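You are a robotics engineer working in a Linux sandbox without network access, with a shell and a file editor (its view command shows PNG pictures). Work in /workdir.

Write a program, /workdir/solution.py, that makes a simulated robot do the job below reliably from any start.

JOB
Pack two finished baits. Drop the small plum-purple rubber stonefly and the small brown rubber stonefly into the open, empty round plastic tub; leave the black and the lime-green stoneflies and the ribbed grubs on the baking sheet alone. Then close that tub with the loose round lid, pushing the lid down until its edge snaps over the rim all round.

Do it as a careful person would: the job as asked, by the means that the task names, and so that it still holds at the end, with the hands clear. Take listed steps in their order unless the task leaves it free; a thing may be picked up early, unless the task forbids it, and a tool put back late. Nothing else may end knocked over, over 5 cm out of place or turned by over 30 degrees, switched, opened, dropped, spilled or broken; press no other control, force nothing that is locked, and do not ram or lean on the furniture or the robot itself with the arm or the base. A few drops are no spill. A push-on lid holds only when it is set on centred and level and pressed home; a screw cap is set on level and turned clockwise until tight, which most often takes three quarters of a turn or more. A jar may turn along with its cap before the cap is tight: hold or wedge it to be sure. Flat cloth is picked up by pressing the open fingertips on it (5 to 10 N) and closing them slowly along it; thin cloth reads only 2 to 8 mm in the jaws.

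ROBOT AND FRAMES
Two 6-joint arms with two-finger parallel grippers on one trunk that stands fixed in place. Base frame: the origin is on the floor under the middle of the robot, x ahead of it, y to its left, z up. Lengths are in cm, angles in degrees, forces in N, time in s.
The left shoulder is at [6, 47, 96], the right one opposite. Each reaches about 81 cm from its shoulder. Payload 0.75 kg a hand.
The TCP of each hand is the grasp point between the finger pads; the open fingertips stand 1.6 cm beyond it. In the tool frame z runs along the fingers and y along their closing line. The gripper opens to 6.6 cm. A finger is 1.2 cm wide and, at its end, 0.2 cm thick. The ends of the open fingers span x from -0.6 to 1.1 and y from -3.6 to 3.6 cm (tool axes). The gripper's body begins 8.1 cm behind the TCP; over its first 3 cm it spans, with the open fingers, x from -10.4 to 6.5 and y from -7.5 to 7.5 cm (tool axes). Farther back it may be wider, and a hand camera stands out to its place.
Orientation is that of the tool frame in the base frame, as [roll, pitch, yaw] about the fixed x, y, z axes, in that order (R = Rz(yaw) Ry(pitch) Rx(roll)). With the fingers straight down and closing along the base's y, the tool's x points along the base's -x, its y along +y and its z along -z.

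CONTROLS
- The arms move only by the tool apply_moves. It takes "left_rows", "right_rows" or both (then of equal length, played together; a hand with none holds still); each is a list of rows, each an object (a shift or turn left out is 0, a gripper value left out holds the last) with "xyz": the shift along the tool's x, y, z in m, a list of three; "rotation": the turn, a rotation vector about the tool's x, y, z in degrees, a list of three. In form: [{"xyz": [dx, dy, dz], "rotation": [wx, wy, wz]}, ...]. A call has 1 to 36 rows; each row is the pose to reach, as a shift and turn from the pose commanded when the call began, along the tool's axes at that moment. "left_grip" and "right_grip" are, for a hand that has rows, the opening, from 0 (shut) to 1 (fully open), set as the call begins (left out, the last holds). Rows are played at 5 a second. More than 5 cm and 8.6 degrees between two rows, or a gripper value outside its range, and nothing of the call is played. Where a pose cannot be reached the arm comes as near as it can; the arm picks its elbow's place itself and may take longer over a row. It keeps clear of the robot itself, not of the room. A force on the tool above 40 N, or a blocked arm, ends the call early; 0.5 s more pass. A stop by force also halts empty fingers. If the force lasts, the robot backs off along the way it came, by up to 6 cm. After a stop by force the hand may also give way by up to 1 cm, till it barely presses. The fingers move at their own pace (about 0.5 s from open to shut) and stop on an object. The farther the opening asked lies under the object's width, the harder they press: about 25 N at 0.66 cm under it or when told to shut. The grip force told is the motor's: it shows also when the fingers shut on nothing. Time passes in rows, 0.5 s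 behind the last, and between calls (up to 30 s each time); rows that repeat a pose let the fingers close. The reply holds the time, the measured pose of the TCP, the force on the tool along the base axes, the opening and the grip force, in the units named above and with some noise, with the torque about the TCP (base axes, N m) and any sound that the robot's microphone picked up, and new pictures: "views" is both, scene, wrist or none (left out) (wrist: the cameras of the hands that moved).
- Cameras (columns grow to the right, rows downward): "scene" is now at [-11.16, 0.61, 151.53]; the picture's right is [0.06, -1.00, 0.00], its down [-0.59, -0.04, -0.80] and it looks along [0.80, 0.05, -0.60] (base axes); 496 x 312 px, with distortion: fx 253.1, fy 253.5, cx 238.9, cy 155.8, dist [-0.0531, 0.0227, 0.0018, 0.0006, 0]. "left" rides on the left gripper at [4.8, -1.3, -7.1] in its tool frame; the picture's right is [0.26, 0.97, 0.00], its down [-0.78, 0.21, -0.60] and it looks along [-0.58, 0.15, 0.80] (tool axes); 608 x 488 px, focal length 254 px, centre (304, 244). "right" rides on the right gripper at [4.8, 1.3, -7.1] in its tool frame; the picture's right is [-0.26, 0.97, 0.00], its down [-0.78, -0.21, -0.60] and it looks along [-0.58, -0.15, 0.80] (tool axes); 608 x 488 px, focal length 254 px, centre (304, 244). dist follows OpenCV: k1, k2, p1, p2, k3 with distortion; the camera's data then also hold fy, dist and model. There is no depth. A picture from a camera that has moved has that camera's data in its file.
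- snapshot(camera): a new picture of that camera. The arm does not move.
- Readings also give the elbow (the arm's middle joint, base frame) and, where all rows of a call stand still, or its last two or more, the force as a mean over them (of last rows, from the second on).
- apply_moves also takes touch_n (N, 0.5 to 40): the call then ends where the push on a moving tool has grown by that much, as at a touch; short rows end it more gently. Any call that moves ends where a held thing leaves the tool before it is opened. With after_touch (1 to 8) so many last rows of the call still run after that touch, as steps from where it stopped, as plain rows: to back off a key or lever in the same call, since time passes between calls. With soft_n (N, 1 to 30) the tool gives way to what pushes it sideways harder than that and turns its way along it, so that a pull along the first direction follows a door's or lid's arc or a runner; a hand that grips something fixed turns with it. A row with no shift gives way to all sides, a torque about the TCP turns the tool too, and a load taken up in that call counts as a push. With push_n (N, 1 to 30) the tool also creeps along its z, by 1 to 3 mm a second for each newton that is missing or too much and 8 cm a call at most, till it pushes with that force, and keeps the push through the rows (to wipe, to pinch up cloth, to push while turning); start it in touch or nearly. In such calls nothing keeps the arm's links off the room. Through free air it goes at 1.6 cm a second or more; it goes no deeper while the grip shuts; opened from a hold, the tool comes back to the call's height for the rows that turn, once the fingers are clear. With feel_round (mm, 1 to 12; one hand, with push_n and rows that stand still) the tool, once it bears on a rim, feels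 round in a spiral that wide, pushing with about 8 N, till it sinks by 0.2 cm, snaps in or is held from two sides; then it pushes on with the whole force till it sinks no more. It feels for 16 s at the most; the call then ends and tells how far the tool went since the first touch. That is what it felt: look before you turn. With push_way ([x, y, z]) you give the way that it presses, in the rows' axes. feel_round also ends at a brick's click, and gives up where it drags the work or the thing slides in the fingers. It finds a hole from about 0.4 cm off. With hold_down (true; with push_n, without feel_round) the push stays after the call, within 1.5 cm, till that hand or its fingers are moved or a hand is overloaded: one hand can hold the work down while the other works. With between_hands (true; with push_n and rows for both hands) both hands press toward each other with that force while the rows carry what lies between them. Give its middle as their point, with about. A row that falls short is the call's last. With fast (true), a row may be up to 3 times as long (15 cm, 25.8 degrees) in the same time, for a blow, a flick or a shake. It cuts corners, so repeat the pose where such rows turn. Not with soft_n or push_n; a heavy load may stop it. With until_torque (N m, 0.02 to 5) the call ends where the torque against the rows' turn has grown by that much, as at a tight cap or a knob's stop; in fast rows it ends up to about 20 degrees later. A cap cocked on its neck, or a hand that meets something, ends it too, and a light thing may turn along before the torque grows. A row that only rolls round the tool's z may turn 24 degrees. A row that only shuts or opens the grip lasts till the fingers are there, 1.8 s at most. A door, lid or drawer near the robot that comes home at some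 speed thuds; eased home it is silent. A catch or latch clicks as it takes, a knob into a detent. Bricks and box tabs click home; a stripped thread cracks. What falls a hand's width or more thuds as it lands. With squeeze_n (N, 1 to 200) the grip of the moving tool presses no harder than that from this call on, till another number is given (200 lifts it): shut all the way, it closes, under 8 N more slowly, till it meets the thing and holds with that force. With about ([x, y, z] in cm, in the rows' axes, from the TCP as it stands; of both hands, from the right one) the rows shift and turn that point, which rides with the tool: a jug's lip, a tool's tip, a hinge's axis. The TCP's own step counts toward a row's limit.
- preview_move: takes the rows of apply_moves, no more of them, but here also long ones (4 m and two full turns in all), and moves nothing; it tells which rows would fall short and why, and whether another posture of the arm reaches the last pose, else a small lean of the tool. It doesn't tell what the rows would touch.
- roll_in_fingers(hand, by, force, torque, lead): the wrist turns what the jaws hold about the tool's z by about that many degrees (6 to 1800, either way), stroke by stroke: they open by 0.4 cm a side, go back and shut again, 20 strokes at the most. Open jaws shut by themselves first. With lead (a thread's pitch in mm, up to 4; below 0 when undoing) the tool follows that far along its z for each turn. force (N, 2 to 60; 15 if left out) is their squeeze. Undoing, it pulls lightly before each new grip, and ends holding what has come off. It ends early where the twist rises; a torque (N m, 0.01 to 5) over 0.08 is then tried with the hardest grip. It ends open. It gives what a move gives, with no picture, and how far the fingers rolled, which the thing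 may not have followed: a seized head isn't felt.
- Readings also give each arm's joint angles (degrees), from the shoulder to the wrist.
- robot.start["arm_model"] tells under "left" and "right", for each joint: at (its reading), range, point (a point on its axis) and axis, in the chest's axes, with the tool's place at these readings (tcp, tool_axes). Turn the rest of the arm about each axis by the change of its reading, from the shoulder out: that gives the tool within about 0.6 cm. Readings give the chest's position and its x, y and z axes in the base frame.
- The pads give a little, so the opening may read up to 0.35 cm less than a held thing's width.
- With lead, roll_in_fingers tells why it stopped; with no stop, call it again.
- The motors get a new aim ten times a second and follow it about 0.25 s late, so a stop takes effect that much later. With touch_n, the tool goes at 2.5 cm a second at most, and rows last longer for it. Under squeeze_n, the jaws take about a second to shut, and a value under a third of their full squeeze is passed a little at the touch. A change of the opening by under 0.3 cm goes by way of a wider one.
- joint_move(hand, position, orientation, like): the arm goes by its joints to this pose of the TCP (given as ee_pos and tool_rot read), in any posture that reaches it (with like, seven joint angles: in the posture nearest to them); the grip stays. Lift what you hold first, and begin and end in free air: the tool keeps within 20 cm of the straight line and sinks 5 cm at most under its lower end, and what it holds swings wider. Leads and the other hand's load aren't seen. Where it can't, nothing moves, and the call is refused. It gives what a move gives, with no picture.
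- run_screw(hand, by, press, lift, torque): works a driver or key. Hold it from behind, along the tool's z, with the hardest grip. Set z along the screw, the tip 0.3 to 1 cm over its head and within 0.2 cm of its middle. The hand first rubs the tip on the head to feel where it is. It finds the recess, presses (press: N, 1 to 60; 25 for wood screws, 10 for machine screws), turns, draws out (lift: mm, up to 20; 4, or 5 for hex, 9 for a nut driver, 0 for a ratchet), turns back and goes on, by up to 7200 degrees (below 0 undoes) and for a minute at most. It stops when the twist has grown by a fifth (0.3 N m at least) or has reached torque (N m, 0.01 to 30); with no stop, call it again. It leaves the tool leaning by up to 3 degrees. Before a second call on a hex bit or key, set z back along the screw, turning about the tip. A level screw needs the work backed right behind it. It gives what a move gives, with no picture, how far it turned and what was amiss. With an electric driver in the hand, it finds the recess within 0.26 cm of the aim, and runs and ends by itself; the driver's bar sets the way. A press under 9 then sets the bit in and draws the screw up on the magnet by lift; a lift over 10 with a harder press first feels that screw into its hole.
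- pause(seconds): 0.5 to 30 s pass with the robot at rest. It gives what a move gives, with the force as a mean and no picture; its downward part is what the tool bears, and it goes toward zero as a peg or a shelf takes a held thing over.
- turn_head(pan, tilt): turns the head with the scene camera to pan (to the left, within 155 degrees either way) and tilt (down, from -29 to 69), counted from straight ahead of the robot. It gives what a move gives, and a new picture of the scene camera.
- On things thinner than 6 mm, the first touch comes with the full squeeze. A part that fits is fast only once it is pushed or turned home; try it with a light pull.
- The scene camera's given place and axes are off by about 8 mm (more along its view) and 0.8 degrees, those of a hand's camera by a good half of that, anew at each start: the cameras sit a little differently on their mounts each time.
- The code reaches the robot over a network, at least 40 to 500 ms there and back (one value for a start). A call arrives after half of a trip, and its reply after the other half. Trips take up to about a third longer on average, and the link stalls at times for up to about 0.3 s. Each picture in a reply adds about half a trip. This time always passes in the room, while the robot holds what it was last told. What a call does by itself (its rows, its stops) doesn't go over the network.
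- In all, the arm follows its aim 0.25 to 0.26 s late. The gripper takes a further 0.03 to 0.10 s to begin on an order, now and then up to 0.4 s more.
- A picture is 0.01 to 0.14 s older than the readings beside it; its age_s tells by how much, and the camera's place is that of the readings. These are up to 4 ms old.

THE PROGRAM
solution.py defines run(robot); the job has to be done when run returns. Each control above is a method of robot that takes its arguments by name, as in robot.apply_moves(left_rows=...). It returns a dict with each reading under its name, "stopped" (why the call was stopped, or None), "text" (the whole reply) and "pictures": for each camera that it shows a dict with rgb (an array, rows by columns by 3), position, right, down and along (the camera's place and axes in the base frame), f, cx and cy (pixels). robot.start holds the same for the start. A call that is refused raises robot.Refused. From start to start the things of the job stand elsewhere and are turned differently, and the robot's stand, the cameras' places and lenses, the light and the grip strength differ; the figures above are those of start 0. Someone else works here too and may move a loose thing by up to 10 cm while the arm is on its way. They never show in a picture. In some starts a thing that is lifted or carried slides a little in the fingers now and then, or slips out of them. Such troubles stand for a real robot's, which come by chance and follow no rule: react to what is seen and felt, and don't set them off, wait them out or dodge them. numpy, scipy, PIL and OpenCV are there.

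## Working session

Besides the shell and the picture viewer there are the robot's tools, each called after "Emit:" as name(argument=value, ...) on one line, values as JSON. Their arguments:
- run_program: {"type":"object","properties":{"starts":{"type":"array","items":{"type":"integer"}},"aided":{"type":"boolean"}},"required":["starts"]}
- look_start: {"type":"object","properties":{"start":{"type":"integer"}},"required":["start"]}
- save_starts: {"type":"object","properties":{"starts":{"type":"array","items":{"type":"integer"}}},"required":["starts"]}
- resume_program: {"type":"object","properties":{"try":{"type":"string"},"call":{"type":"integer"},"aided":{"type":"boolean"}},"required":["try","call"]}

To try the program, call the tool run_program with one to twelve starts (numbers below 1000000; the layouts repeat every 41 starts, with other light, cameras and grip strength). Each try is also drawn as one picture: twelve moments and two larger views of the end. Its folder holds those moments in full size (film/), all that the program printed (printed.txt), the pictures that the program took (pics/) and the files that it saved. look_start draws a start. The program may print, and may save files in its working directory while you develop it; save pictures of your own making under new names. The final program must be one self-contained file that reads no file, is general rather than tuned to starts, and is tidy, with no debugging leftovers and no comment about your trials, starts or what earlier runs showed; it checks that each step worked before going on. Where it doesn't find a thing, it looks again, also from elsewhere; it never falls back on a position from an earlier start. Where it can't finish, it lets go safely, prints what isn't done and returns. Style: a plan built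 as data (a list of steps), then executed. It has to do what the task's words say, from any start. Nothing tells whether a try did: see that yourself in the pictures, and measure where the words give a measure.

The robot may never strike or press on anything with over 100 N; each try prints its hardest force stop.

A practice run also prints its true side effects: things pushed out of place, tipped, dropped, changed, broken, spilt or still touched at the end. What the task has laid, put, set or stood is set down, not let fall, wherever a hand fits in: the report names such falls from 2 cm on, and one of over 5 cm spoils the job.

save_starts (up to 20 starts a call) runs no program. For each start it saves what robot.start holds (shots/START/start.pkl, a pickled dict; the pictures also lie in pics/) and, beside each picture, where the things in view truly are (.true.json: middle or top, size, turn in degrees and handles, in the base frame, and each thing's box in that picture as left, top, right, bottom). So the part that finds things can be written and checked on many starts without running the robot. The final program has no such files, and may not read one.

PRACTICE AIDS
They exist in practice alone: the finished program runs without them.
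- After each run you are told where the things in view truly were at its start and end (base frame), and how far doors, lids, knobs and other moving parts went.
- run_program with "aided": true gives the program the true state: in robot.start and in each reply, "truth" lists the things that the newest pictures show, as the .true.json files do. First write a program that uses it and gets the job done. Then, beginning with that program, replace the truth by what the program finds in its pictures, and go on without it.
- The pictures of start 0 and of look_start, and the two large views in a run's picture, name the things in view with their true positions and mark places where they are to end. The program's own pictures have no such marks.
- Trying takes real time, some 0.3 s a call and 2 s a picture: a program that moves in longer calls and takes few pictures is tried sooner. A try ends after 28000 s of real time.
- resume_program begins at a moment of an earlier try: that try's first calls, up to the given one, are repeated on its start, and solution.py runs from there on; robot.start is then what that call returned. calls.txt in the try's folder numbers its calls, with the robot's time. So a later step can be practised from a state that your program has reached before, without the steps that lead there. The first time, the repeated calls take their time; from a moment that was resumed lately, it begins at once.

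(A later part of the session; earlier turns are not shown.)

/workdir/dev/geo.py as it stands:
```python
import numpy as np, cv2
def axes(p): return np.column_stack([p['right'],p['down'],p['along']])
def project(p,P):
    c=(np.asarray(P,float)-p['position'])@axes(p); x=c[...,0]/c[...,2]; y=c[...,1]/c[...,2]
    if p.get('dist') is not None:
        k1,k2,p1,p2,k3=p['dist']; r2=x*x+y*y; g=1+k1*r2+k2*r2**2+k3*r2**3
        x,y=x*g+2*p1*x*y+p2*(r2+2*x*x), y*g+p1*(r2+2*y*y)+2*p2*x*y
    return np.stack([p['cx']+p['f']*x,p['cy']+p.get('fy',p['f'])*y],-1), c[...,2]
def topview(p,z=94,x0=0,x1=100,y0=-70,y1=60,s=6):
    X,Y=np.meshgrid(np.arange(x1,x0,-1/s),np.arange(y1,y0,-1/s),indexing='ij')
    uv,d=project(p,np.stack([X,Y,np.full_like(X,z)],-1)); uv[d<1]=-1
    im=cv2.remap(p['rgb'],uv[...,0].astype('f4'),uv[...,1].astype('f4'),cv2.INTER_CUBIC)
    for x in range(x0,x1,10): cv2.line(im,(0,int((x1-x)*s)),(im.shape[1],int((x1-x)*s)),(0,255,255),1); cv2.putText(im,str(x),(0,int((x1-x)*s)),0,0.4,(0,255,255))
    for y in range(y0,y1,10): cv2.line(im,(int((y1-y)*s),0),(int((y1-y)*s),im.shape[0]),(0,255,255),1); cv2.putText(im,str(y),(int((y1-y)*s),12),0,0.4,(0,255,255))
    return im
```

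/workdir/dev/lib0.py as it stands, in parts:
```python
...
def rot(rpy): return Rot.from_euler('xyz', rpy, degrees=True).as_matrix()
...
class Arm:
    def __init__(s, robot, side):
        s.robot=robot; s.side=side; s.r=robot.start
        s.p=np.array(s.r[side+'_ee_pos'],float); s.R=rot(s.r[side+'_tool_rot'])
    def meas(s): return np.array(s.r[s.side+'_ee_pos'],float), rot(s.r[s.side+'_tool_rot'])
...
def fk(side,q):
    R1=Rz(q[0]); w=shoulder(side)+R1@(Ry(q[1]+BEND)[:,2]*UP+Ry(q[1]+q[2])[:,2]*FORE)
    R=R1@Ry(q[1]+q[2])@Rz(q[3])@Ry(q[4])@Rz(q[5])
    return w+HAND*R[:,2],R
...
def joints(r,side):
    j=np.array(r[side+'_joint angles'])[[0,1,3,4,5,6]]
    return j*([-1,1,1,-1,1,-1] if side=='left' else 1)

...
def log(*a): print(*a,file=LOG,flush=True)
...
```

```bash
cd /workdir; cat > dev/fr.py <<'E'
import sys; sys.path.insert(0,'dev')
from lib0 import *
np.set_printoptions(precision=2,suppress=True,linewidth=200)
def jac(side,q):
    p,R=fk(side,q); J=np.zeros((6,6))
    for j in range(6):
        d=q.copy(); d[j]+=0.01; p2,R2=fk(side,d)
        J[:3,j]=(p2-p)/100/np.radians(.01); J[3:,j]=Rot.from_matrix(R2@R.T).as_rotvec()/np.radians(.01)
    return J
if __name__=='__main__':
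  out=pickle.load(open(sys.argv[1],'rb'))
  for tag,q,r in out:
    qj=joints(r,'right'); tau=jac('right',qj).T@np.r_[r['right_force'],r['right_ft_torque']]
    if tag=='start': print(q); continue
    j=int(tag[1]); print(tag,r['time'],'c %.1f m %.1f e %.1f tau %.1f'%(q[j],qj[j],qj[j]-q[j],tau[j]),'e',(qj-q).round(1)[[0,1,2,4]])
E
python3 dev/fr.py $(ls -d runs/* | tail -1)/out.pkl
```

```text
[ 55.62   7.73 105.33 177.41   8.07 -87.53]
j1 -1 9.0 c 7.0 m 8.0 e 1.0 tau -0.1 e [-0.2  1.  -0.  -0.3]
j1 -1 9.9 c 6.3 m 8.0 e 1.7 tau 1.5 e [-0.2  1.7  0.1 -0.3]
j1 -1 10.8 c 5.6 m 8.0 e 2.4 tau 4.3 e [-0.2  2.4  0.1 -0.5]
j1 -1 11.7 c 4.9 m 7.3 e 2.4 tau 2.9 e [-0.2  2.4  0.1 -0.4]
j1 -1 12.6 c 4.2 m 6.6 e 2.4 tau 3.2 e [-0.2  2.4  0.1 -0.4]
j1 0 15.5 c 4.2 m 6.5 e 2.3 tau 3.5 e [-0.2  2.3  0.2 -0.3]
j1 0 18.4 c 4.2 m 6.4 e 2.2 tau 2.9 e [-0.2  2.2  0.3 -0.3]
j1 1 19.3 c 4.9 m 6.4 e 1.5 tau 1.8 e [-0.2  1.5  0.3 -0.3]
j1 1 20.1 c 5.6 m 6.4 e 0.8 tau -0.3 e [-0.2  0.8  0.3 -0.2]
j1 1 21.1 c 6.3 m 6.5 e 0.2 tau -2.4 e [-0.2  0.2  0.3 -0.1]
j1 1 21.9 c 7.0 m 7.1 e 0.1 tau -2.3 e [-0.2  0.1  0.3  0. ]
j1 1 22.9 c 7.7 m 8.0 e 0.3 tau -2.5 e [-0.2  0.3  0.3  0. ]
j1 1 23.8 c 8.4 m 8.7 e 0.3 tau -1.8 e [-0.2  0.3  0.3  0. ]
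j1 0 26.7 c 8.4 m 8.7 e 0.3 tau -1.6 e [-0.2  0.3  0.3  0. ]
j1 -1 27.7 c 7.7 m 8.7 e 1.0 tau 0.2 e [-0.2  1.   0.4 -0.1]
j2 -1 28.5 c 104.6 m 105.6 e 1.0 tau 4.1 e [-0.2  1.   1.  -0.3]
j2 -1 29.8 c 103.9 m 104.7 e 0.8 tau 3.6 e [-0.2  1.   0.8 -0.3]
j2 -1 30.7 c 103.2 m 104.1 e 0.9 tau 4.3 e [-0.2  1.   0.9 -0.3]
j2 -1 31.5 c 102.5 m 103.4 e 0.9 tau 3.6 e [-0.2  1.   0.9 -0.4]
j2 -1 32.5 c 101.8 m 102.7 e 0.9 tau 3.1 e [-0.2  1.   0.9 -0.4]
j2 0 35.4 c 101.8 m 102.5 e 0.7 tau 2.2 e [-0.2  1.   0.7 -0.3]
j2 0 38.3 c 101.8 m 102.4 e 0.6 tau 1.7 e [-0.2  1.   0.6 -0.3]
j2 1 39.2 c 102.5 m 102.4 e -0.1 tau -2.9 e [-0.2  1.  -0.1 -0.3]
j2 1 40.1 c 103.2 m 103.2 e -0.0 tau -3.5 e [-0.1  1.  -0.  -0.1]
j2 1 41.0 c 103.9 m 104.0 e 0.1 tau -3.3 e [-0.1  1.   0.1  0.1]
j2 1 41.9 c 104.6 m 104.5 e -0.1 tau -2.8 e [-0.1  1.  -0.1 -0.2]
j2 1 42.8 c 105.3 m 105.3 e -0.0 tau -2.4 e [-0.1  1.  -0.  -0.1]
j2 1 43.7 c 106.0 m 106.1 e 0.1 tau -2.5 e [-0.1  1.   0.1  0. ]
j2 0 46.6 c 106.0 m 106.2 e 0.2 tau -1.8 e [-0.1  1.   0.2  0. ]
j2 -1 47.4 c 105.3 m 106.2 e 0.9 tau 3.5 e [-0.1  1.   0.9  0. ]
j0 -1 48.3 c 54.9 m 54.9 e -0.0 tau -0.7 e [-0.   1.   0.8 -0.1]
j0 -1 49.2 c 54.2 m 54.2 e -0.0 tau -0.1 e [-0.   1.   0.8  0. ]
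j0 -1 50.2 c 53.5 m 53.6 e 0.1 tau 0.3 e [0.1 1.  0.8 0.1]
j0 -1 51.1 c 52.8 m 52.9 e 0.1 tau 0.5 e [0.1 1.  0.7 0.1]
j0 -1 52.0 c 52.1 m 52.1 e -0.0 tau 0.6 e [-0.   1.   0.7 -0.2]
j0 0 54.9 c 52.1 m 52.0 e -0.1 tau 0.2 e [-0.1  1.   0.6 -0.2]
j0 0 57.8 c 52.1 m 52.0 e -0.1 tau 0.2 e [-0.1  1.   0.5 -0.3]
j0 1 58.6 c 52.8 m 52.4 e -0.4 tau -0.1 e [-0.4  1.   0.5 -0.3]
j0 1 59.5 c 53.5 m 53.1 e -0.4 tau -0.2 e [-0.4  1.   0.5 -0.3]
j0 1 60.4 c 54.2 m 54.0 e -0.2 tau -1.1 e [-0.2  1.   0.5 -0.2]
j0 1 61.3 c 54.9 m 54.6 e -0.3 tau -0.9 e [-0.3  1.   0.5  0. ]
j0 1 62.2 c 55.6 m 55.2 e -0.4 tau 0.5 e [-0.4  1.   0.5 -0.1]
j0 1 63.1 c 56.3 m 55.9 e -0.4 tau -0.8 e [-0.4  1.   0.5  0. ]
j0 0 66.0 c 56.3 m 56.0 e -0.3 tau -0.7 e [-0.3  1.   0.5  0. ]
j0 -1 66.8 c 55.6 m 55.7 e 0.1 tau 0.9 e [0.1 1.  0.5 0. ]
[41.99  1.9  84.46  0.   83.64 -0.01]
j1 -1 72.9 c 1.2 m 3.6 e 2.4 tau 3.8 e [0.1 2.4 0.6 0.1]
j1 -1 73.8 c 0.5 m 2.8 e 2.3 tau 3.2 e [0.  2.3 0.5 0.2]
j1 -1 74.7 c -0.2 m 1.9 e 2.1 tau 1.8 e [0.  2.1 0.5 0.3]
j1 -1 75.6 c -0.9 m 1.4 e 2.3 tau 2.9 e [0.  2.3 0.4 0.3]
j1 -1 76.5 c -1.6 m 0.5 e 2.1 tau 1.5 e [0.  2.1 0.4 0.3]
j1 0 79.4 c -1.6 m 0.4 e 2.0 tau 1.5 e [0.  2.  0.3 0.3]
j1 0 82.3 c -1.6 m 0.4 e 2.0 tau 1.3 e [0.  2.  0.3 0.3]
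j1 1 83.2 c -0.9 m 0.3 e 1.2 tau -0.2 e [0.  1.2 0.3 0.1]
j1 1 84.1 c -0.2 m 0.3 e 0.5 tau 1.3 e [0.  0.5 0.3 0.2]
j1 1 85.0 c 0.5 m 0.7 e 0.2 tau -0.0 e [0.  0.2 0.3 0.2]
j1 1 85.8 c 1.2 m 1.3 e 0.1 tau -0.2 e [0.  0.1 0.3 0.2]
j1 1 86.7 c 1.9 m 2.0 e 0.1 tau -0.5 e [0.  0.1 0.3 0.2]
j1 1 87.6 c 2.6 m 2.8 e 0.2 tau -0.4 e [0.  0.2 0.3 0.2]
j1 0 90.5 c 2.6 m 2.8 e 0.2 tau -0.6 e [0.  0.2 0.3 0.1]
j1 -1 91.4 c 1.9 m 2.8 e 0.9 tau -0.6 e [0.  0.9 0.3 0.2]
j2 -1 92.3 c 83.8 m 84.5 e 0.7 tau 3.5 e [0.  0.9 0.7 0.1]
j2 -1 93.2 c 83.1 m 83.7 e 0.6 tau 3.8 e [0.  0.9 0.6 0.2]
j2 -1 94.1 c 82.4 m 83.1 e 0.7 tau 4.6 e [-0.1  0.9  0.7  0.2]
j2 -1 95.0 c 81.7 m 82.1 e 0.4 tau 5.4 e [-0.1  0.9  0.4  0.3]
j2 -1 95.9 c 81.0 m 81.7 e 0.7 tau 4.5 e [-0.1  0.9  0.7  0.4]
j2 0 98.8 c 81.0 m 81.5 e 0.5 tau 3.4 e [0.  0.9 0.5 0.4]
j2 0 101.6 c 81.0 m 81.4 e 0.4 tau 2.9 e [0.  0.9 0.4 0.4]
j2 1 102.5 c 81.7 m 81.4 e -0.3 tau -2.3 e [ 0.   0.9 -0.3  0.2]
j2 1 103.4 c 82.4 m 82.0 e -0.4 tau -2.4 e [ 0.   0.9 -0.4  0.2]
j2 1 104.3 c 83.1 m 82.7 e -0.4 tau -3.4 e [ 0.   0.9 -0.4  0.2]
j2 1 105.2 c 83.8 m 83.5 e -0.3 tau -3.6 e [ 0.   0.9 -0.3  0.2]
j2 1 106.1 c 84.5 m 84.2 e -0.3 tau -3.4 e [ 0.   0.9 -0.3  0.2]
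j2 1 107.0 c 85.2 m 84.9 e -0.3 tau -3.3 e [ 0.   0.9 -0.3  0.2]
j2 0 109.9 c 85.2 m 85.0 e -0.2 tau -2.6 e [ 0.   0.9 -0.2  0.2]
j2 -1 110.8 c 84.5 m 85.0 e 0.5 tau 4.5 e [0.  0.9 0.5 0.2]
j0 -1 111.8 c 41.3 m 41.4 e 0.1 tau 0.3 e [0.1 0.9 0.5 0.2]
j0 -1 112.6 c 40.6 m 40.8 e 0.2 tau 0.4 e [0.2 0.9 0.4 0.2]
j0 -1 113.5 c 39.9 m 40.1 e 0.2 tau 0.4 e [0.2 0.9 0.4 0.2]
j0 -1 114.4 c 39.2 m 39.4 e 0.2 tau 0.6 e [0.2 0.9 0.4 0.3]
j0 -1 115.3 c 38.5 m 38.7 e 0.2 tau 0.2 e [0.2 0.9 0.3 0.3]
j0 0 118.2 c 38.5 m 38.6 e 0.1 tau 0.4 e [0.1 0.9 0.3 0.3]
j0 0 121.1 c 38.5 m 38.5 e 0.0 tau 0.2 e [0.  0.9 0.2 0.3]
j0 1 122.0 c 39.2 m 38.8 e -0.4 tau -0.4 e [-0.4  0.9  0.2  0.3]
j0 1 122.9 c 39.9 m 39.6 e -0.3 tau -0.4 e [-0.3  0.9  0.2  0.2]
j0 1 123.8 c 40.6 m 40.3 e -0.3 tau -0.1 e [-0.3  0.9  0.2  0.2]
j0 1 124.7 c 41.3 m 41.0 e -0.3 tau -0.2 e [-0.3  0.9  0.2  0.2]
j0 1 125.5 c 42.0 m 41.7 e -0.3 tau -0.7 e [-0.3  0.9  0.2  0.2]
j0 1 126.4 c 42.7 m 42.4 e -0.3 tau 0.1 e [-0.3  0.9  0.2  0.2]
j0 0 129.3 c 42.7 m 42.4 e -0.3 tau -0.6 e [-0.3  0.9  0.2  0.2]
j0 -1 130.2 c 42.0 m 42.2 e 0.2 tau 0.4 e [0.2 0.9 0.2 0.2]
```

```bash
cd /workdir; python3 - <<'E'
import cv2,numpy as np
ims=[]
for f in ['runs/006_start1/pics/001_right.png','runs/006_start2/pics/001_right.png','runs/004_start1/pics/009_left.png']:
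    import glob,os
    if not os.path.exists(f): f=sorted(glob.glob(os.path.dirname(f)+'/0*_right.png'))[1]
    a=cv2.imread(f)[130:270,170:450].astype(float); a=(255*(a/255)**0.6).astype('u1')
    ims.append(cv2.resize(a,None,fx=3,fy=3,interpolation=cv2.INTER_CUBIC))
ims.append(cv2.resize(cv2.imread('runs/008_start1/film/07_'+[x for x in os.listdir('runs/008_start1/film') if x.startswith('07')][0][3:]),(840,420)))
cv2.imwrite('dev/a.png',np.vstack([np.hstack(ims[:2]),np.hstack(ims[2:])]))
E
```

```text
(no output)
```

View /workdir/dev/a.png

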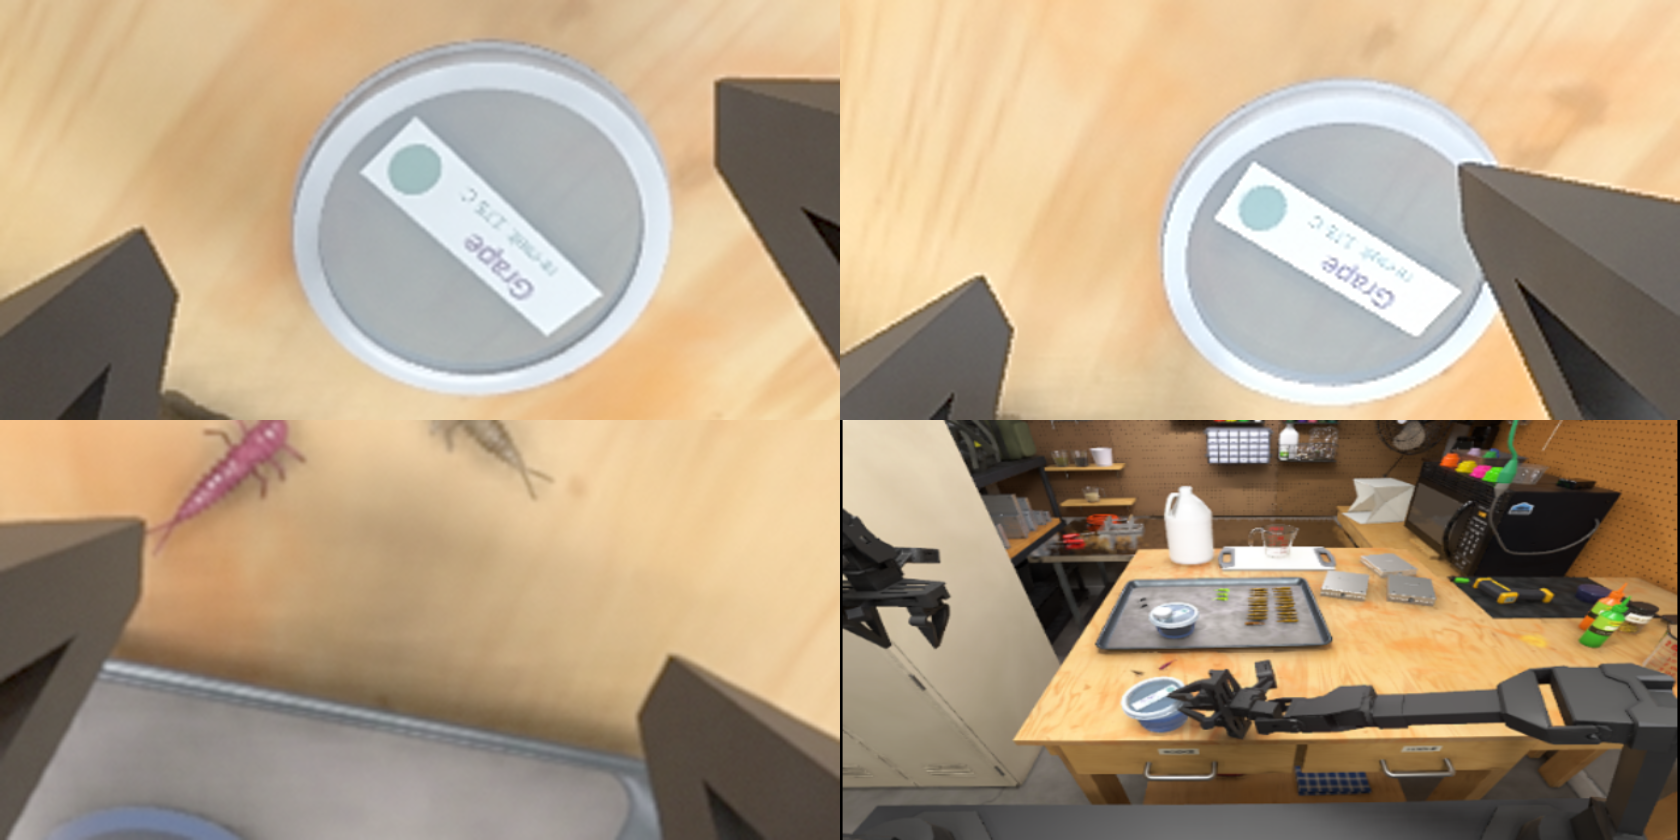

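```bash
cd /workdir; cat > dev/fing.py <<'E'
import sys; sys.path.insert(0,'dev')
from lib0 import *; from scipy.optimize import least_squares
np.set_printoptions(precision=3,suppress=True,linewidth=200)
def nominal(side):
    s=1 if side=='right' else -1
    right=np.array([-0.256*s,0.9667,0]); along=np.array([-0.577,-0.1528*s,0.8024]); 
    right/=np.linalg.norm(right); along-=right*(right@along); along/=np.linalg.norm(along)
    return np.array([4.8,1.29*s,-7.06]),np.column_stack([right,np.cross(along,right),along])
def proj(P,c,A): v=(P-c)@A; return np.stack([304+253.7*v[...,0]/v[...,2],244+253.7*v[...,1]/v[...,2]],-1)
if __name__=='__main__':
  data=[]
  for s in range(30):
    d=pickle.load(open(f'shots/{s}/start.pkl','rb'))
    for side in ['left','right']:
        im=d['pictures'][side]['rgb']; g=im.max(2)
        res=[]
        for sy in (-1,1):
            c,A=nominal(side); e=proj(np.array([[0.6,sy*3.3,1.6],[-0.6,sy*3.3,1.6]]),c,A); u=e.mean(0).astype(int)
            sub=g[u[1]-70:u[1]+90,u[0]-70:u[0]+70]
            m=(sub<75).astype('u1'); m=cv2.morphologyEx(m,cv2.MORPH_CLOSE,np.ones((3,3)))
            cs=max(cv2.findContours(m,cv2.RETR_EXTERNAL,cv2.CHAIN_APPROX_NONE)[0],key=cv2.contourArea)
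            ap=cv2.approxPolyDP(cs,1.8,True)[:,0]
            inner=[(i,p) for i,p in enumerate(ap) if 0<p[0]<139 and 0<p[1]<159]
            if len(inner)==2:
                (i,a),(j,b)=sorted(inner,key=lambda t:t[1][1]); n=len(ap)
                if (i-j)%n==1: a2,b2=ap[(i+1)%n],ap[(j-1)%n]
                elif (j-i)%n==1: a2,b2=ap[(i-1)%n],ap[(j+1)%n]
                else: continue
                res.append(np.array([a2,a,b,b2])+u-70)
        if len(res)==2: data.append((s,side,np.array(res,float)))
  print(len(data),[(s,k[0]) for s,k,_ in data])
  def model(x,sy): 
      a=np.array([x[0],sy*x[1],x[2]]); b=np.array([x[3],sy*3.3,x[2]])
      return np.array([a+2*np.array([x[4],sy*x[5],-1]),a,b,b+2*np.array([x[6],0,-1])])
  def resid(x):
      out=[]
      for k,(s,side,obs) in enumerate(data):
          c,A=nominal(side); o=x[7+3*k:10+3*k]
          for f,sy in enumerate((-1,1)):
              p=proj(model(x,sy),c+o,A); out+=list((p[1:3]-obs[f,1:3]).ravel())
              for i,j in((0,1),(3,2)):
                  t=p[i]-p[j]; t/=np.linalg.norm(t); w=obs[f,i]-p[j]; out.append(t[0]*w[1]-t[1]*w[0])
          out+=list(o/0.5*0.7)
      return np.array(out)
  x=least_squares(resid,np.r_[0.6,3.3,1.6,-0.6,0.3,0.3,0,np.zeros(3*len(data))],loss='soft_l1').x
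  print(x[:7]); o=x[7:].reshape(-1,3); print(o.mean(0),o.std(0),abs(o).max(0)); r=resid(x).reshape(len(data),-1); print(r.std(0))
E
python3 dev/fing.py
```

```text
0 []
[ 0.6  3.3  1.6 -0.6  0.3  0.3  0. ]/workdir/dev/fing.py:46: RuntimeWarning: Mean of empty slice.
  print(x[:7]); o=x[7:].reshape(-1,3); print(o.mean(0),o.std(0),abs(o).max(0)); r=resid(x).reshape(len(data),-1); print(r.std(0))
numpy/_core/_methods.py:136: RuntimeWarning: invalid value encountered in divide
  ret = um.true_divide(
numpy/_core/_methods.py:222: RuntimeWarning: Degrees of freedom <= 0 for slice
  ret = _var(a, axis=axis, dtype=dtype, out=out, ddof=ddof,
numpy/_core/_methods.py:180: RuntimeWarning: invalid value encountered in divide
  arrmean = um.true_divide(arrmean, div, out=arrmean,
numpy/_core/_methods.py:211: RuntimeWarning: invalid value encountered in divide
  ret = um.true_divide(
Traceback (most recent call last):
  File "/workdir/dev/fing.py", line 46, in <module>
    print(x[:7]); o=x[7:].reshape(-1,3); print(o.mean(0),o.std(0),abs(o).max(0)); r=resid(x).reshape(len(data),-1); print(r.std(0))
                                                                  ~~~~~~~~~~^^^
ValueError: zero-size array to reduction operation maximum which has no identity
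```

```bash
cd /workdir; python3 - <<'E'
import sys; sys.path.insert(0,'dev')
from fing import *
ims=[]
for s in range(2,14):
    d=pickle.load(open(f'shots/{s}/start.pkl','rb'))
    for side in ['left','right']:
        im=d['pictures'][side]['rgb'].copy()
        for sy in (-1,1):
            c,A=nominal(side); e=proj(np.array([[0.6,sy*3.3,1.6],[-0.6,sy*3.3,1.6]]),c,A)
            for p in e: cv2.circle(im,tuple(p.astype(int)),2,(0,255,0),-1)
        ims.append(im[130:290,160:460])
cv2.imwrite('dev/a.png',np.vstack([np.hstack(ims[i*6:i*6+6]) for i in range(4)])[...,::-1])
E
```

```text
(no output)
```

View /workdir/dev/a.png

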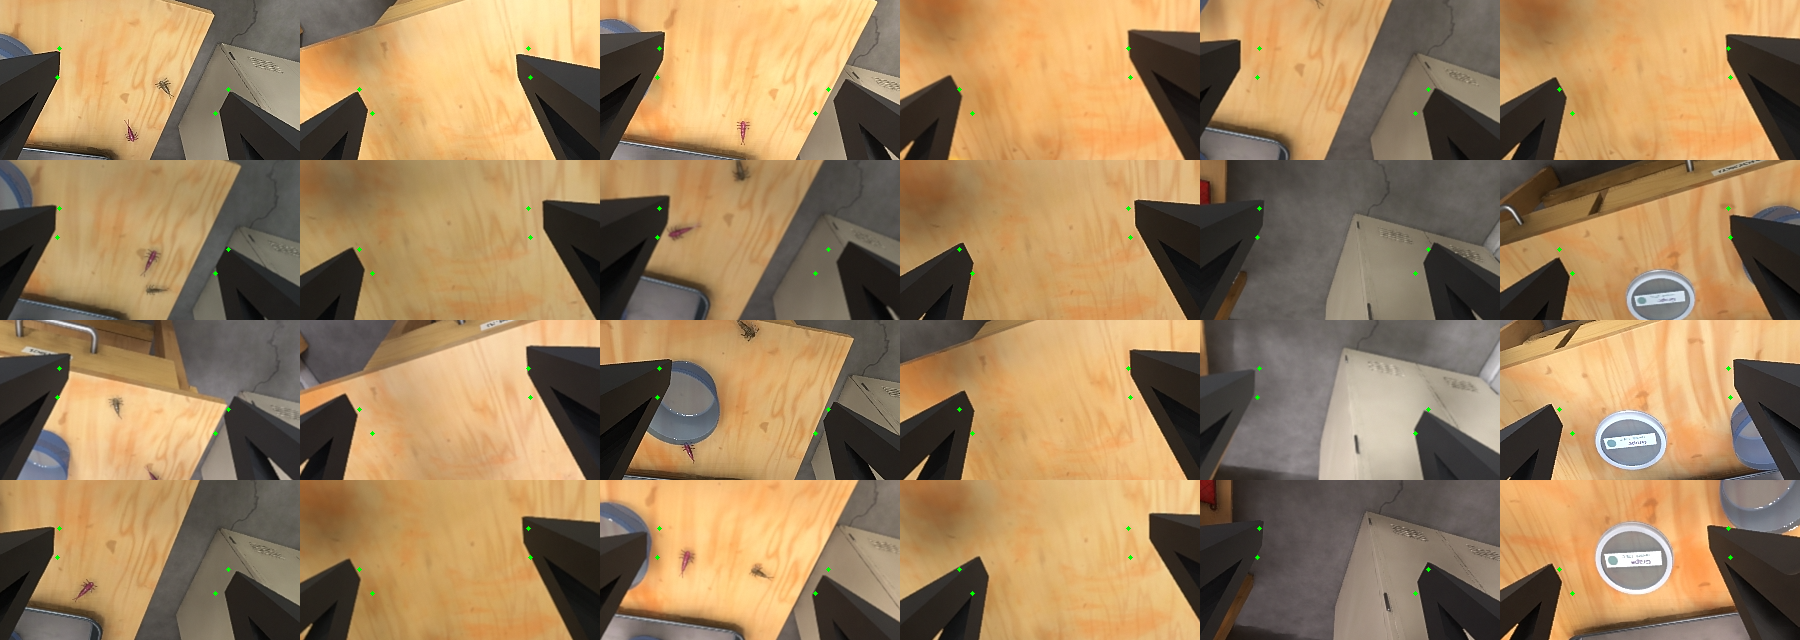

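```bash
cd /workdir; cat > dev/fing2.py <<'E'
import sys; sys.path.insert(0,'dev')
from fing import *
from scipy.ndimage import map_coordinates, gaussian_filter
from scipy.optimize import minimize
def outline(x):
    P=[];Q=[]
    for sy in(-1,1):
        a=np.array([x[0],sy*x[1],x[2]]); b=np.array([x[3],sy*3.3,x[2]])
        c=[a+1.5*np.array([x[4],sy*x[5],-1]),a,b,b+1.5*np.array([x[6],0,-1])][::sy]
        for u,v in zip(c,c[1:]):
            for t in np.linspace(.1,.9,8): P.append(u+(v-u)*t); Q.append(u+(v-u)*(t+.01))
    return np.array(P),np.array(Q)
def score(g,side,x,offs,d,cap=0.9):
    c,A=nominal(side); P,Q=outline(x); offs=np.atleast_2d(offs)
    p=proj(P[None]-offs[:,None],c,A); t=proj(Q[None]-offs[:,None],c,A)-p; t/=np.linalg.norm(t,axis=-1,keepdims=True)
    n=np.stack([-t[...,1],t[...,0]],-1)
    f=lambda q: map_coordinates(g,[q[...,1],q[...,0]],order=1)
    return np.tanh((f(p+d*n)-f(p-d*n))/cap).mean(1)
def calib(im,side,x):
    g=np.log(im.max(2)+15.0); o=np.zeros(3)
    for span,step,d in((1.6,0.2,4),(0.3,0.06,1.5),(0.08,0.02,1.0)):
        r=np.arange(-span,span+1e-6,step); offs=o+np.stack(np.meshgrid(r,r,r),-1).reshape(-1,3)
        sc=score(gaussian_filter(g,d/2),side,x,offs,d); o=offs[sc.argmax()]
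    return o,sc.max()
if __name__=='__main__':
    D=[(side,pickle.load(open(f'shots/{s}/start.pkl','rb'))['pictures'][side]['rgb']) for s in range(30) for side in['left','right']]
    x=np.array([0.6,3.3,1.6,-0.6,0.35,0.4,0.0])
    for it in range(4):
        res=[calib(im,side,x) for side,im in D]; O=np.array([r[0] for r in res]); S=np.array([r[1] for r in res])
        print(x,O.mean(0),O.std(0),abs(O).max(0),S.mean(),S.min())
        G=[gaussian_filter(np.log(im.max(2)+15.0),1.2) for _,im in D]
        def f(y):
            xx=x.copy(); xx[[0,1,3,4,5,6]]=y
            return -np.mean([score(g,side,xx,o,2)[0] for g,(side,_),o in zip(G,D,O)])
        x[[0,1,3,4,5,6]]=minimize(f,x[[0,1,3,4,5,6]],method='Powell',options=dict(xtol=1e-2,ftol=1e-4,direc=np.eye(6)*0.05)).x
    print(S.round(2))
E
time python3 dev/fing2.py
```

```text
[ 0.6   3.3   1.6  -0.6   0.35  0.4   0.  ] [-0.308 -0.027  0.005] [0.348 0.309 0.438] [1.12 0.84 1.04] 0.4740421264074871 0.29191687742040706
[ 0.637  3.275  1.6   -0.4    0.195  0.509 -0.18 ] [-0.309 -0.028 -0.001] [0.345 0.307 0.439] [1.14 0.84 1.02] 0.6684208168638356 0.43642976869071415
[ 0.634  3.279  1.6   -0.401  0.195  0.505 -0.179] [-0.309 -0.028 -0.008] [0.346 0.307 0.439] [1.14 0.84 1.02] 0.668962504935977 0.43679593356857405
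[ 0.631  3.282  1.6   -0.4    0.196  0.5   -0.178] [-0.31  -0.028 -0.011] [0.346 0.307 0.439] [1.14 0.84 1.02] 0.669352781652393 0.4368593164846395
[0.58 0.49 0.6  0.76 0.76 0.79 0.64 0.67 0.73 0.75 0.67 0.77 0.65 0.81 0.49 0.7  0.62 0.74 0.61 0.76 0.45 0.78 0.75 0.67 0.51 0.76 0.47 0.76 0.66 0.78 0.67 0.69 0.65 0.7  0.7  0.81 0.46 0.7  0.74
 0.77 0.78 0.74 0.44 0.7  0.63 0.69 0.47 0.78 0.49 0.67 0.59 0.81 0.61 0.79 0.6  0.67 0.47 0.64 0.67 0.84]
real	2m41.742s
user	2m33.685s
sys	0m4.998s
```

```bash
cd /workdir; cat > dev/rf.py <<'E'
import sys; sys.path.insert(0,'dev')
from fing2 import *
from geo import *
FX=np.array([0.94,3.28,1.6,-0.09,0.195,0.5,-0.18])
def warmth(rgb):
    f=cv2.GaussianBlur(rgb.astype('f4'),(0,0),0.8); return (f[...,0]-f[...,2])/(f[...,0]+f[...,2]+20), f.max(2)
def samp(g,q): return map_coordinates(g,[q[...,1],q[...,0]],order=1,mode='nearest')
ANG=np.linspace(0,2*np.pi,180,endpoint=False)
def solid(shape,x):
    P=np.concatenate([np.c_[r*np.cos(ANG),r*np.sin(ANG),np.full(180,z)] for r,z in shape])
    return P@Rot.from_rotvec([x[3],x[4],0],degrees=True).as_matrix().T+x[:3]
def edges(pic,shape,x,span,W):
    uv,_=project(pic,solid(shape,x)); h=cv2.convexHull(uv.astype('f4'))[:,0]; h=np.vstack([h,h[:1]])
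    s=np.r_[0,np.cumsum(np.linalg.norm(np.diff(h,axis=0),axis=1))]; t=np.linspace(0,s[-1],120,endpoint=False)
    at=lambda t: np.c_[np.interp(t%s[-1],s,h[:,0]),np.interp(t%s[-1],s,h[:,1])]
    p=at(t); d=at(t+3)-at(t-3); n=np.c_[d[:,1],-d[:,0]]; n/=np.linalg.norm(n,axis=1,keepdims=True)
    if ((p-p.mean(0))*n).sum()<0: n=-n
    k=np.arange(-span-3,span+3.01,0.5); q=p[:,None]+k[None,:,None]*n[:,None]; w=samp(W[0],q); v=samp(W[1],q)
    g=w[:,6:]-w[:,:-6]; ok=(w[:,6:]>0.15)&(np.minimum(v[:,6:],v[:,:-6])>70); g=g*ok
    i=g.argmax(1); r=np.arange(len(p)); j=np.clip(i[:,None]+np.arange(-3,4),0,g.shape[1]-1); gw=np.maximum(g[r[:,None],j]-0.5*g[r,i][:,None],0)+1e-9
    e=p+n*((k[3:-3][j]*gw).sum(1)/gw.sum(1))[:,None]
    H,Wd=W[0].shape; good=(g[r,i]>0.08)&(e[:,0]>3)&(e[:,0]<Wd-4)&(e[:,1]>3)&(e[:,1]<H-4)
    return e[good],n[good]
def res(pic,shape,x,e,n):
    uv,_=project(pic,solid(shape,x)); return (e*n).sum(1)-(n@uv.T).max(1)
def fit(pic,shape,x0,sig,spans=(40,15,6,3)):
    W=warmth(pic['rgb']); x=x0.copy()
    for sp in spans:
        e,n=edges(pic,shape,x,sp,W)
        x=least_squares(lambda x:np.r_[res(pic,shape,x,e,n),(x-x0)/sig],x,loss='cauchy',f_scale=max(.7,sp/8)).x
    return x,e,n
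def fixed(r,side,o):
    p=dict(r['pictures'][side]); p['position']=p['position']+rot(r[side+'_tool_rot'])@o; return p
if __name__=='__main__':
    LID=[(5.7,0),(5.7,0.15),(5.5,1.2)]; obs=[]
    for s,c in[(1,[42,-5]),(2,[47,-10]),(13,[42,-25])]:
        out=pickle.load(open(f'runs/006_start{s}/out.pkl','rb')); o,sc=calib(out[0][2]['pictures']['right']['rgb'],'right',FX); print(s,o,sc)
        for p,R,r in out[:7]:
            pic=fixed(r,'right',o); x,e,n=fit(pic,LID,np.r_[c,94,0,0.],np.array([5,5,3,5,5]))
            rr=res(pic,LID,x,e,n); print(' ',x-np.r_[c,94,0,0],len(e),np.median(abs(rr)).round(2),joints(r,'right')); obs.append((pic,x,e,n))
    def f(y): return np.concatenate([res(pic,[(5.7,0),(5.7,y[0]),(y[1],y[2])],y[3+5*k:8+5*k],e,n) for k,(pic,x,e,n) in enumerate(obs)])
    y=least_squares(f,np.r_[0.15,5.5,1.2,np.concatenate([o[1] for o in obs])],loss='cauchy',f_scale=.5,max_nfev=15).x; print(y[:3])
E
time python3 dev/rf.py
```

```text
1 [-0.54 -0.52  0.58] 0.7312391671102952
  [-0.345  0.404  0.16   1.072  0.883] 120 0.05 [ 50.2  28.9  43.7  -0.4 107.7   0.2]
  [-0.298  0.407  0.216  1.073  0.965] 117 0.08 [48.5 32.  46.  -0.5 92.2  0. ]
  [-0.242  0.216  0.166  2.012  0.601] 77 0.12 [50.1 23.2 71.  -0.5 63.4  0. ]
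  [-0.063  0.818  0.783  2.655  0.791] 113 0.11 [ 52.9  46.8  15.6  -1.1 116.7  49.4]
  [-0.557  0.014 -0.458  1.891  2.214] 120 0.13 [ 68.7  19.   80.1 -29.8  71.7  72.9]
  [ 0.064  0.569  0.241  1.425 -0.201] 117 0.06 [ 53.2  47.1  15.1  -1.5 117.  -40.2]
  [-0.212  0.146  0.243  1.71   0.779] 46 0.07 [50.9  8.8 92.3  3.3 35.1 -6.1]
2 [ 0.6   0.38 -0.48] 0.7426783319530932
  [-0.326  0.774  0.253  1.24  -0.065] 106 0.06 [ 41.8  28.5  44.3  -0.3 107.5   0.3]
  [-0.151  0.5    0.198  0.881 -0.103] 116 0.1 [40.8 32.9 44.7 -0.5 92.8  0.2]
  [-0.09   0.317  0.226  1.103 -0.299] 118 0.13 [42.8 22.8 71.5 -0.6 63.1  0.1]
  [0.01  0.925 0.258 2.286 0.352] 111 0.08 [ 45.3  47.8  13.3  -0.7 119.3  44.6]
  [-0.451  0.69  -0.113  1.28   0.772] 107 0.11 [ 60.3  15.6  83.5 -27.6  69.6  67.1]
  [ 0.037  0.793  0.168  0.775 -0.369] 118 0.08 [ 45.4  45.8  17.2  -0.7 117.4 -45. ]
  [ 0.008  0.238  0.339  0.873 -1.211] 68 0.11 [44.3  8.3 91.7 -0.6 37.2  0. ]
13 [ 0.32  0.62 -0.8 ] 0.6880480152093087
  [ 0.528  1.168  0.509  3.292 -1.728] 98 0.05 [28.6  0.4 85.7  0.4 95.1 -0.2]
  [ 0.327  1.167  0.345  3.306 -1.607] 114 0.07 [28.8  2.8 88.8  0.4 77.9 -0.2]
  [ 0.076  0.877  0.477  3.965 -1.43 ] 107 0.13 [ 31.8  -3.5 105.3   0.4  54.7  -0.3]
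  [ 0.201  1.241  0.109  3.855 -1.519] 107 0.05 [34.4  5.2 82.1  0.1 92.6 34.2]
  [-0.714  1.199 -0.007  4.719 -0.067] 107 0.12 [ 53.8 -14.  117.4 -27.1  61.7  63.7]
  [ 0.232  1.23   0.078  3.582 -1.405] 116 0.04 [ 34.4   4.9  82.5   0.4  92.1 -55.4]
  [-0.007  0.886  0.815  4.425 -1.595] 66 0.09 [ 33.3 -17.8 119.3   1.3  34.4  -1.2]
[0.074 5.515 1.025]
real	0m23.944s
user	0m23.418s
sys	0m0.467s
```

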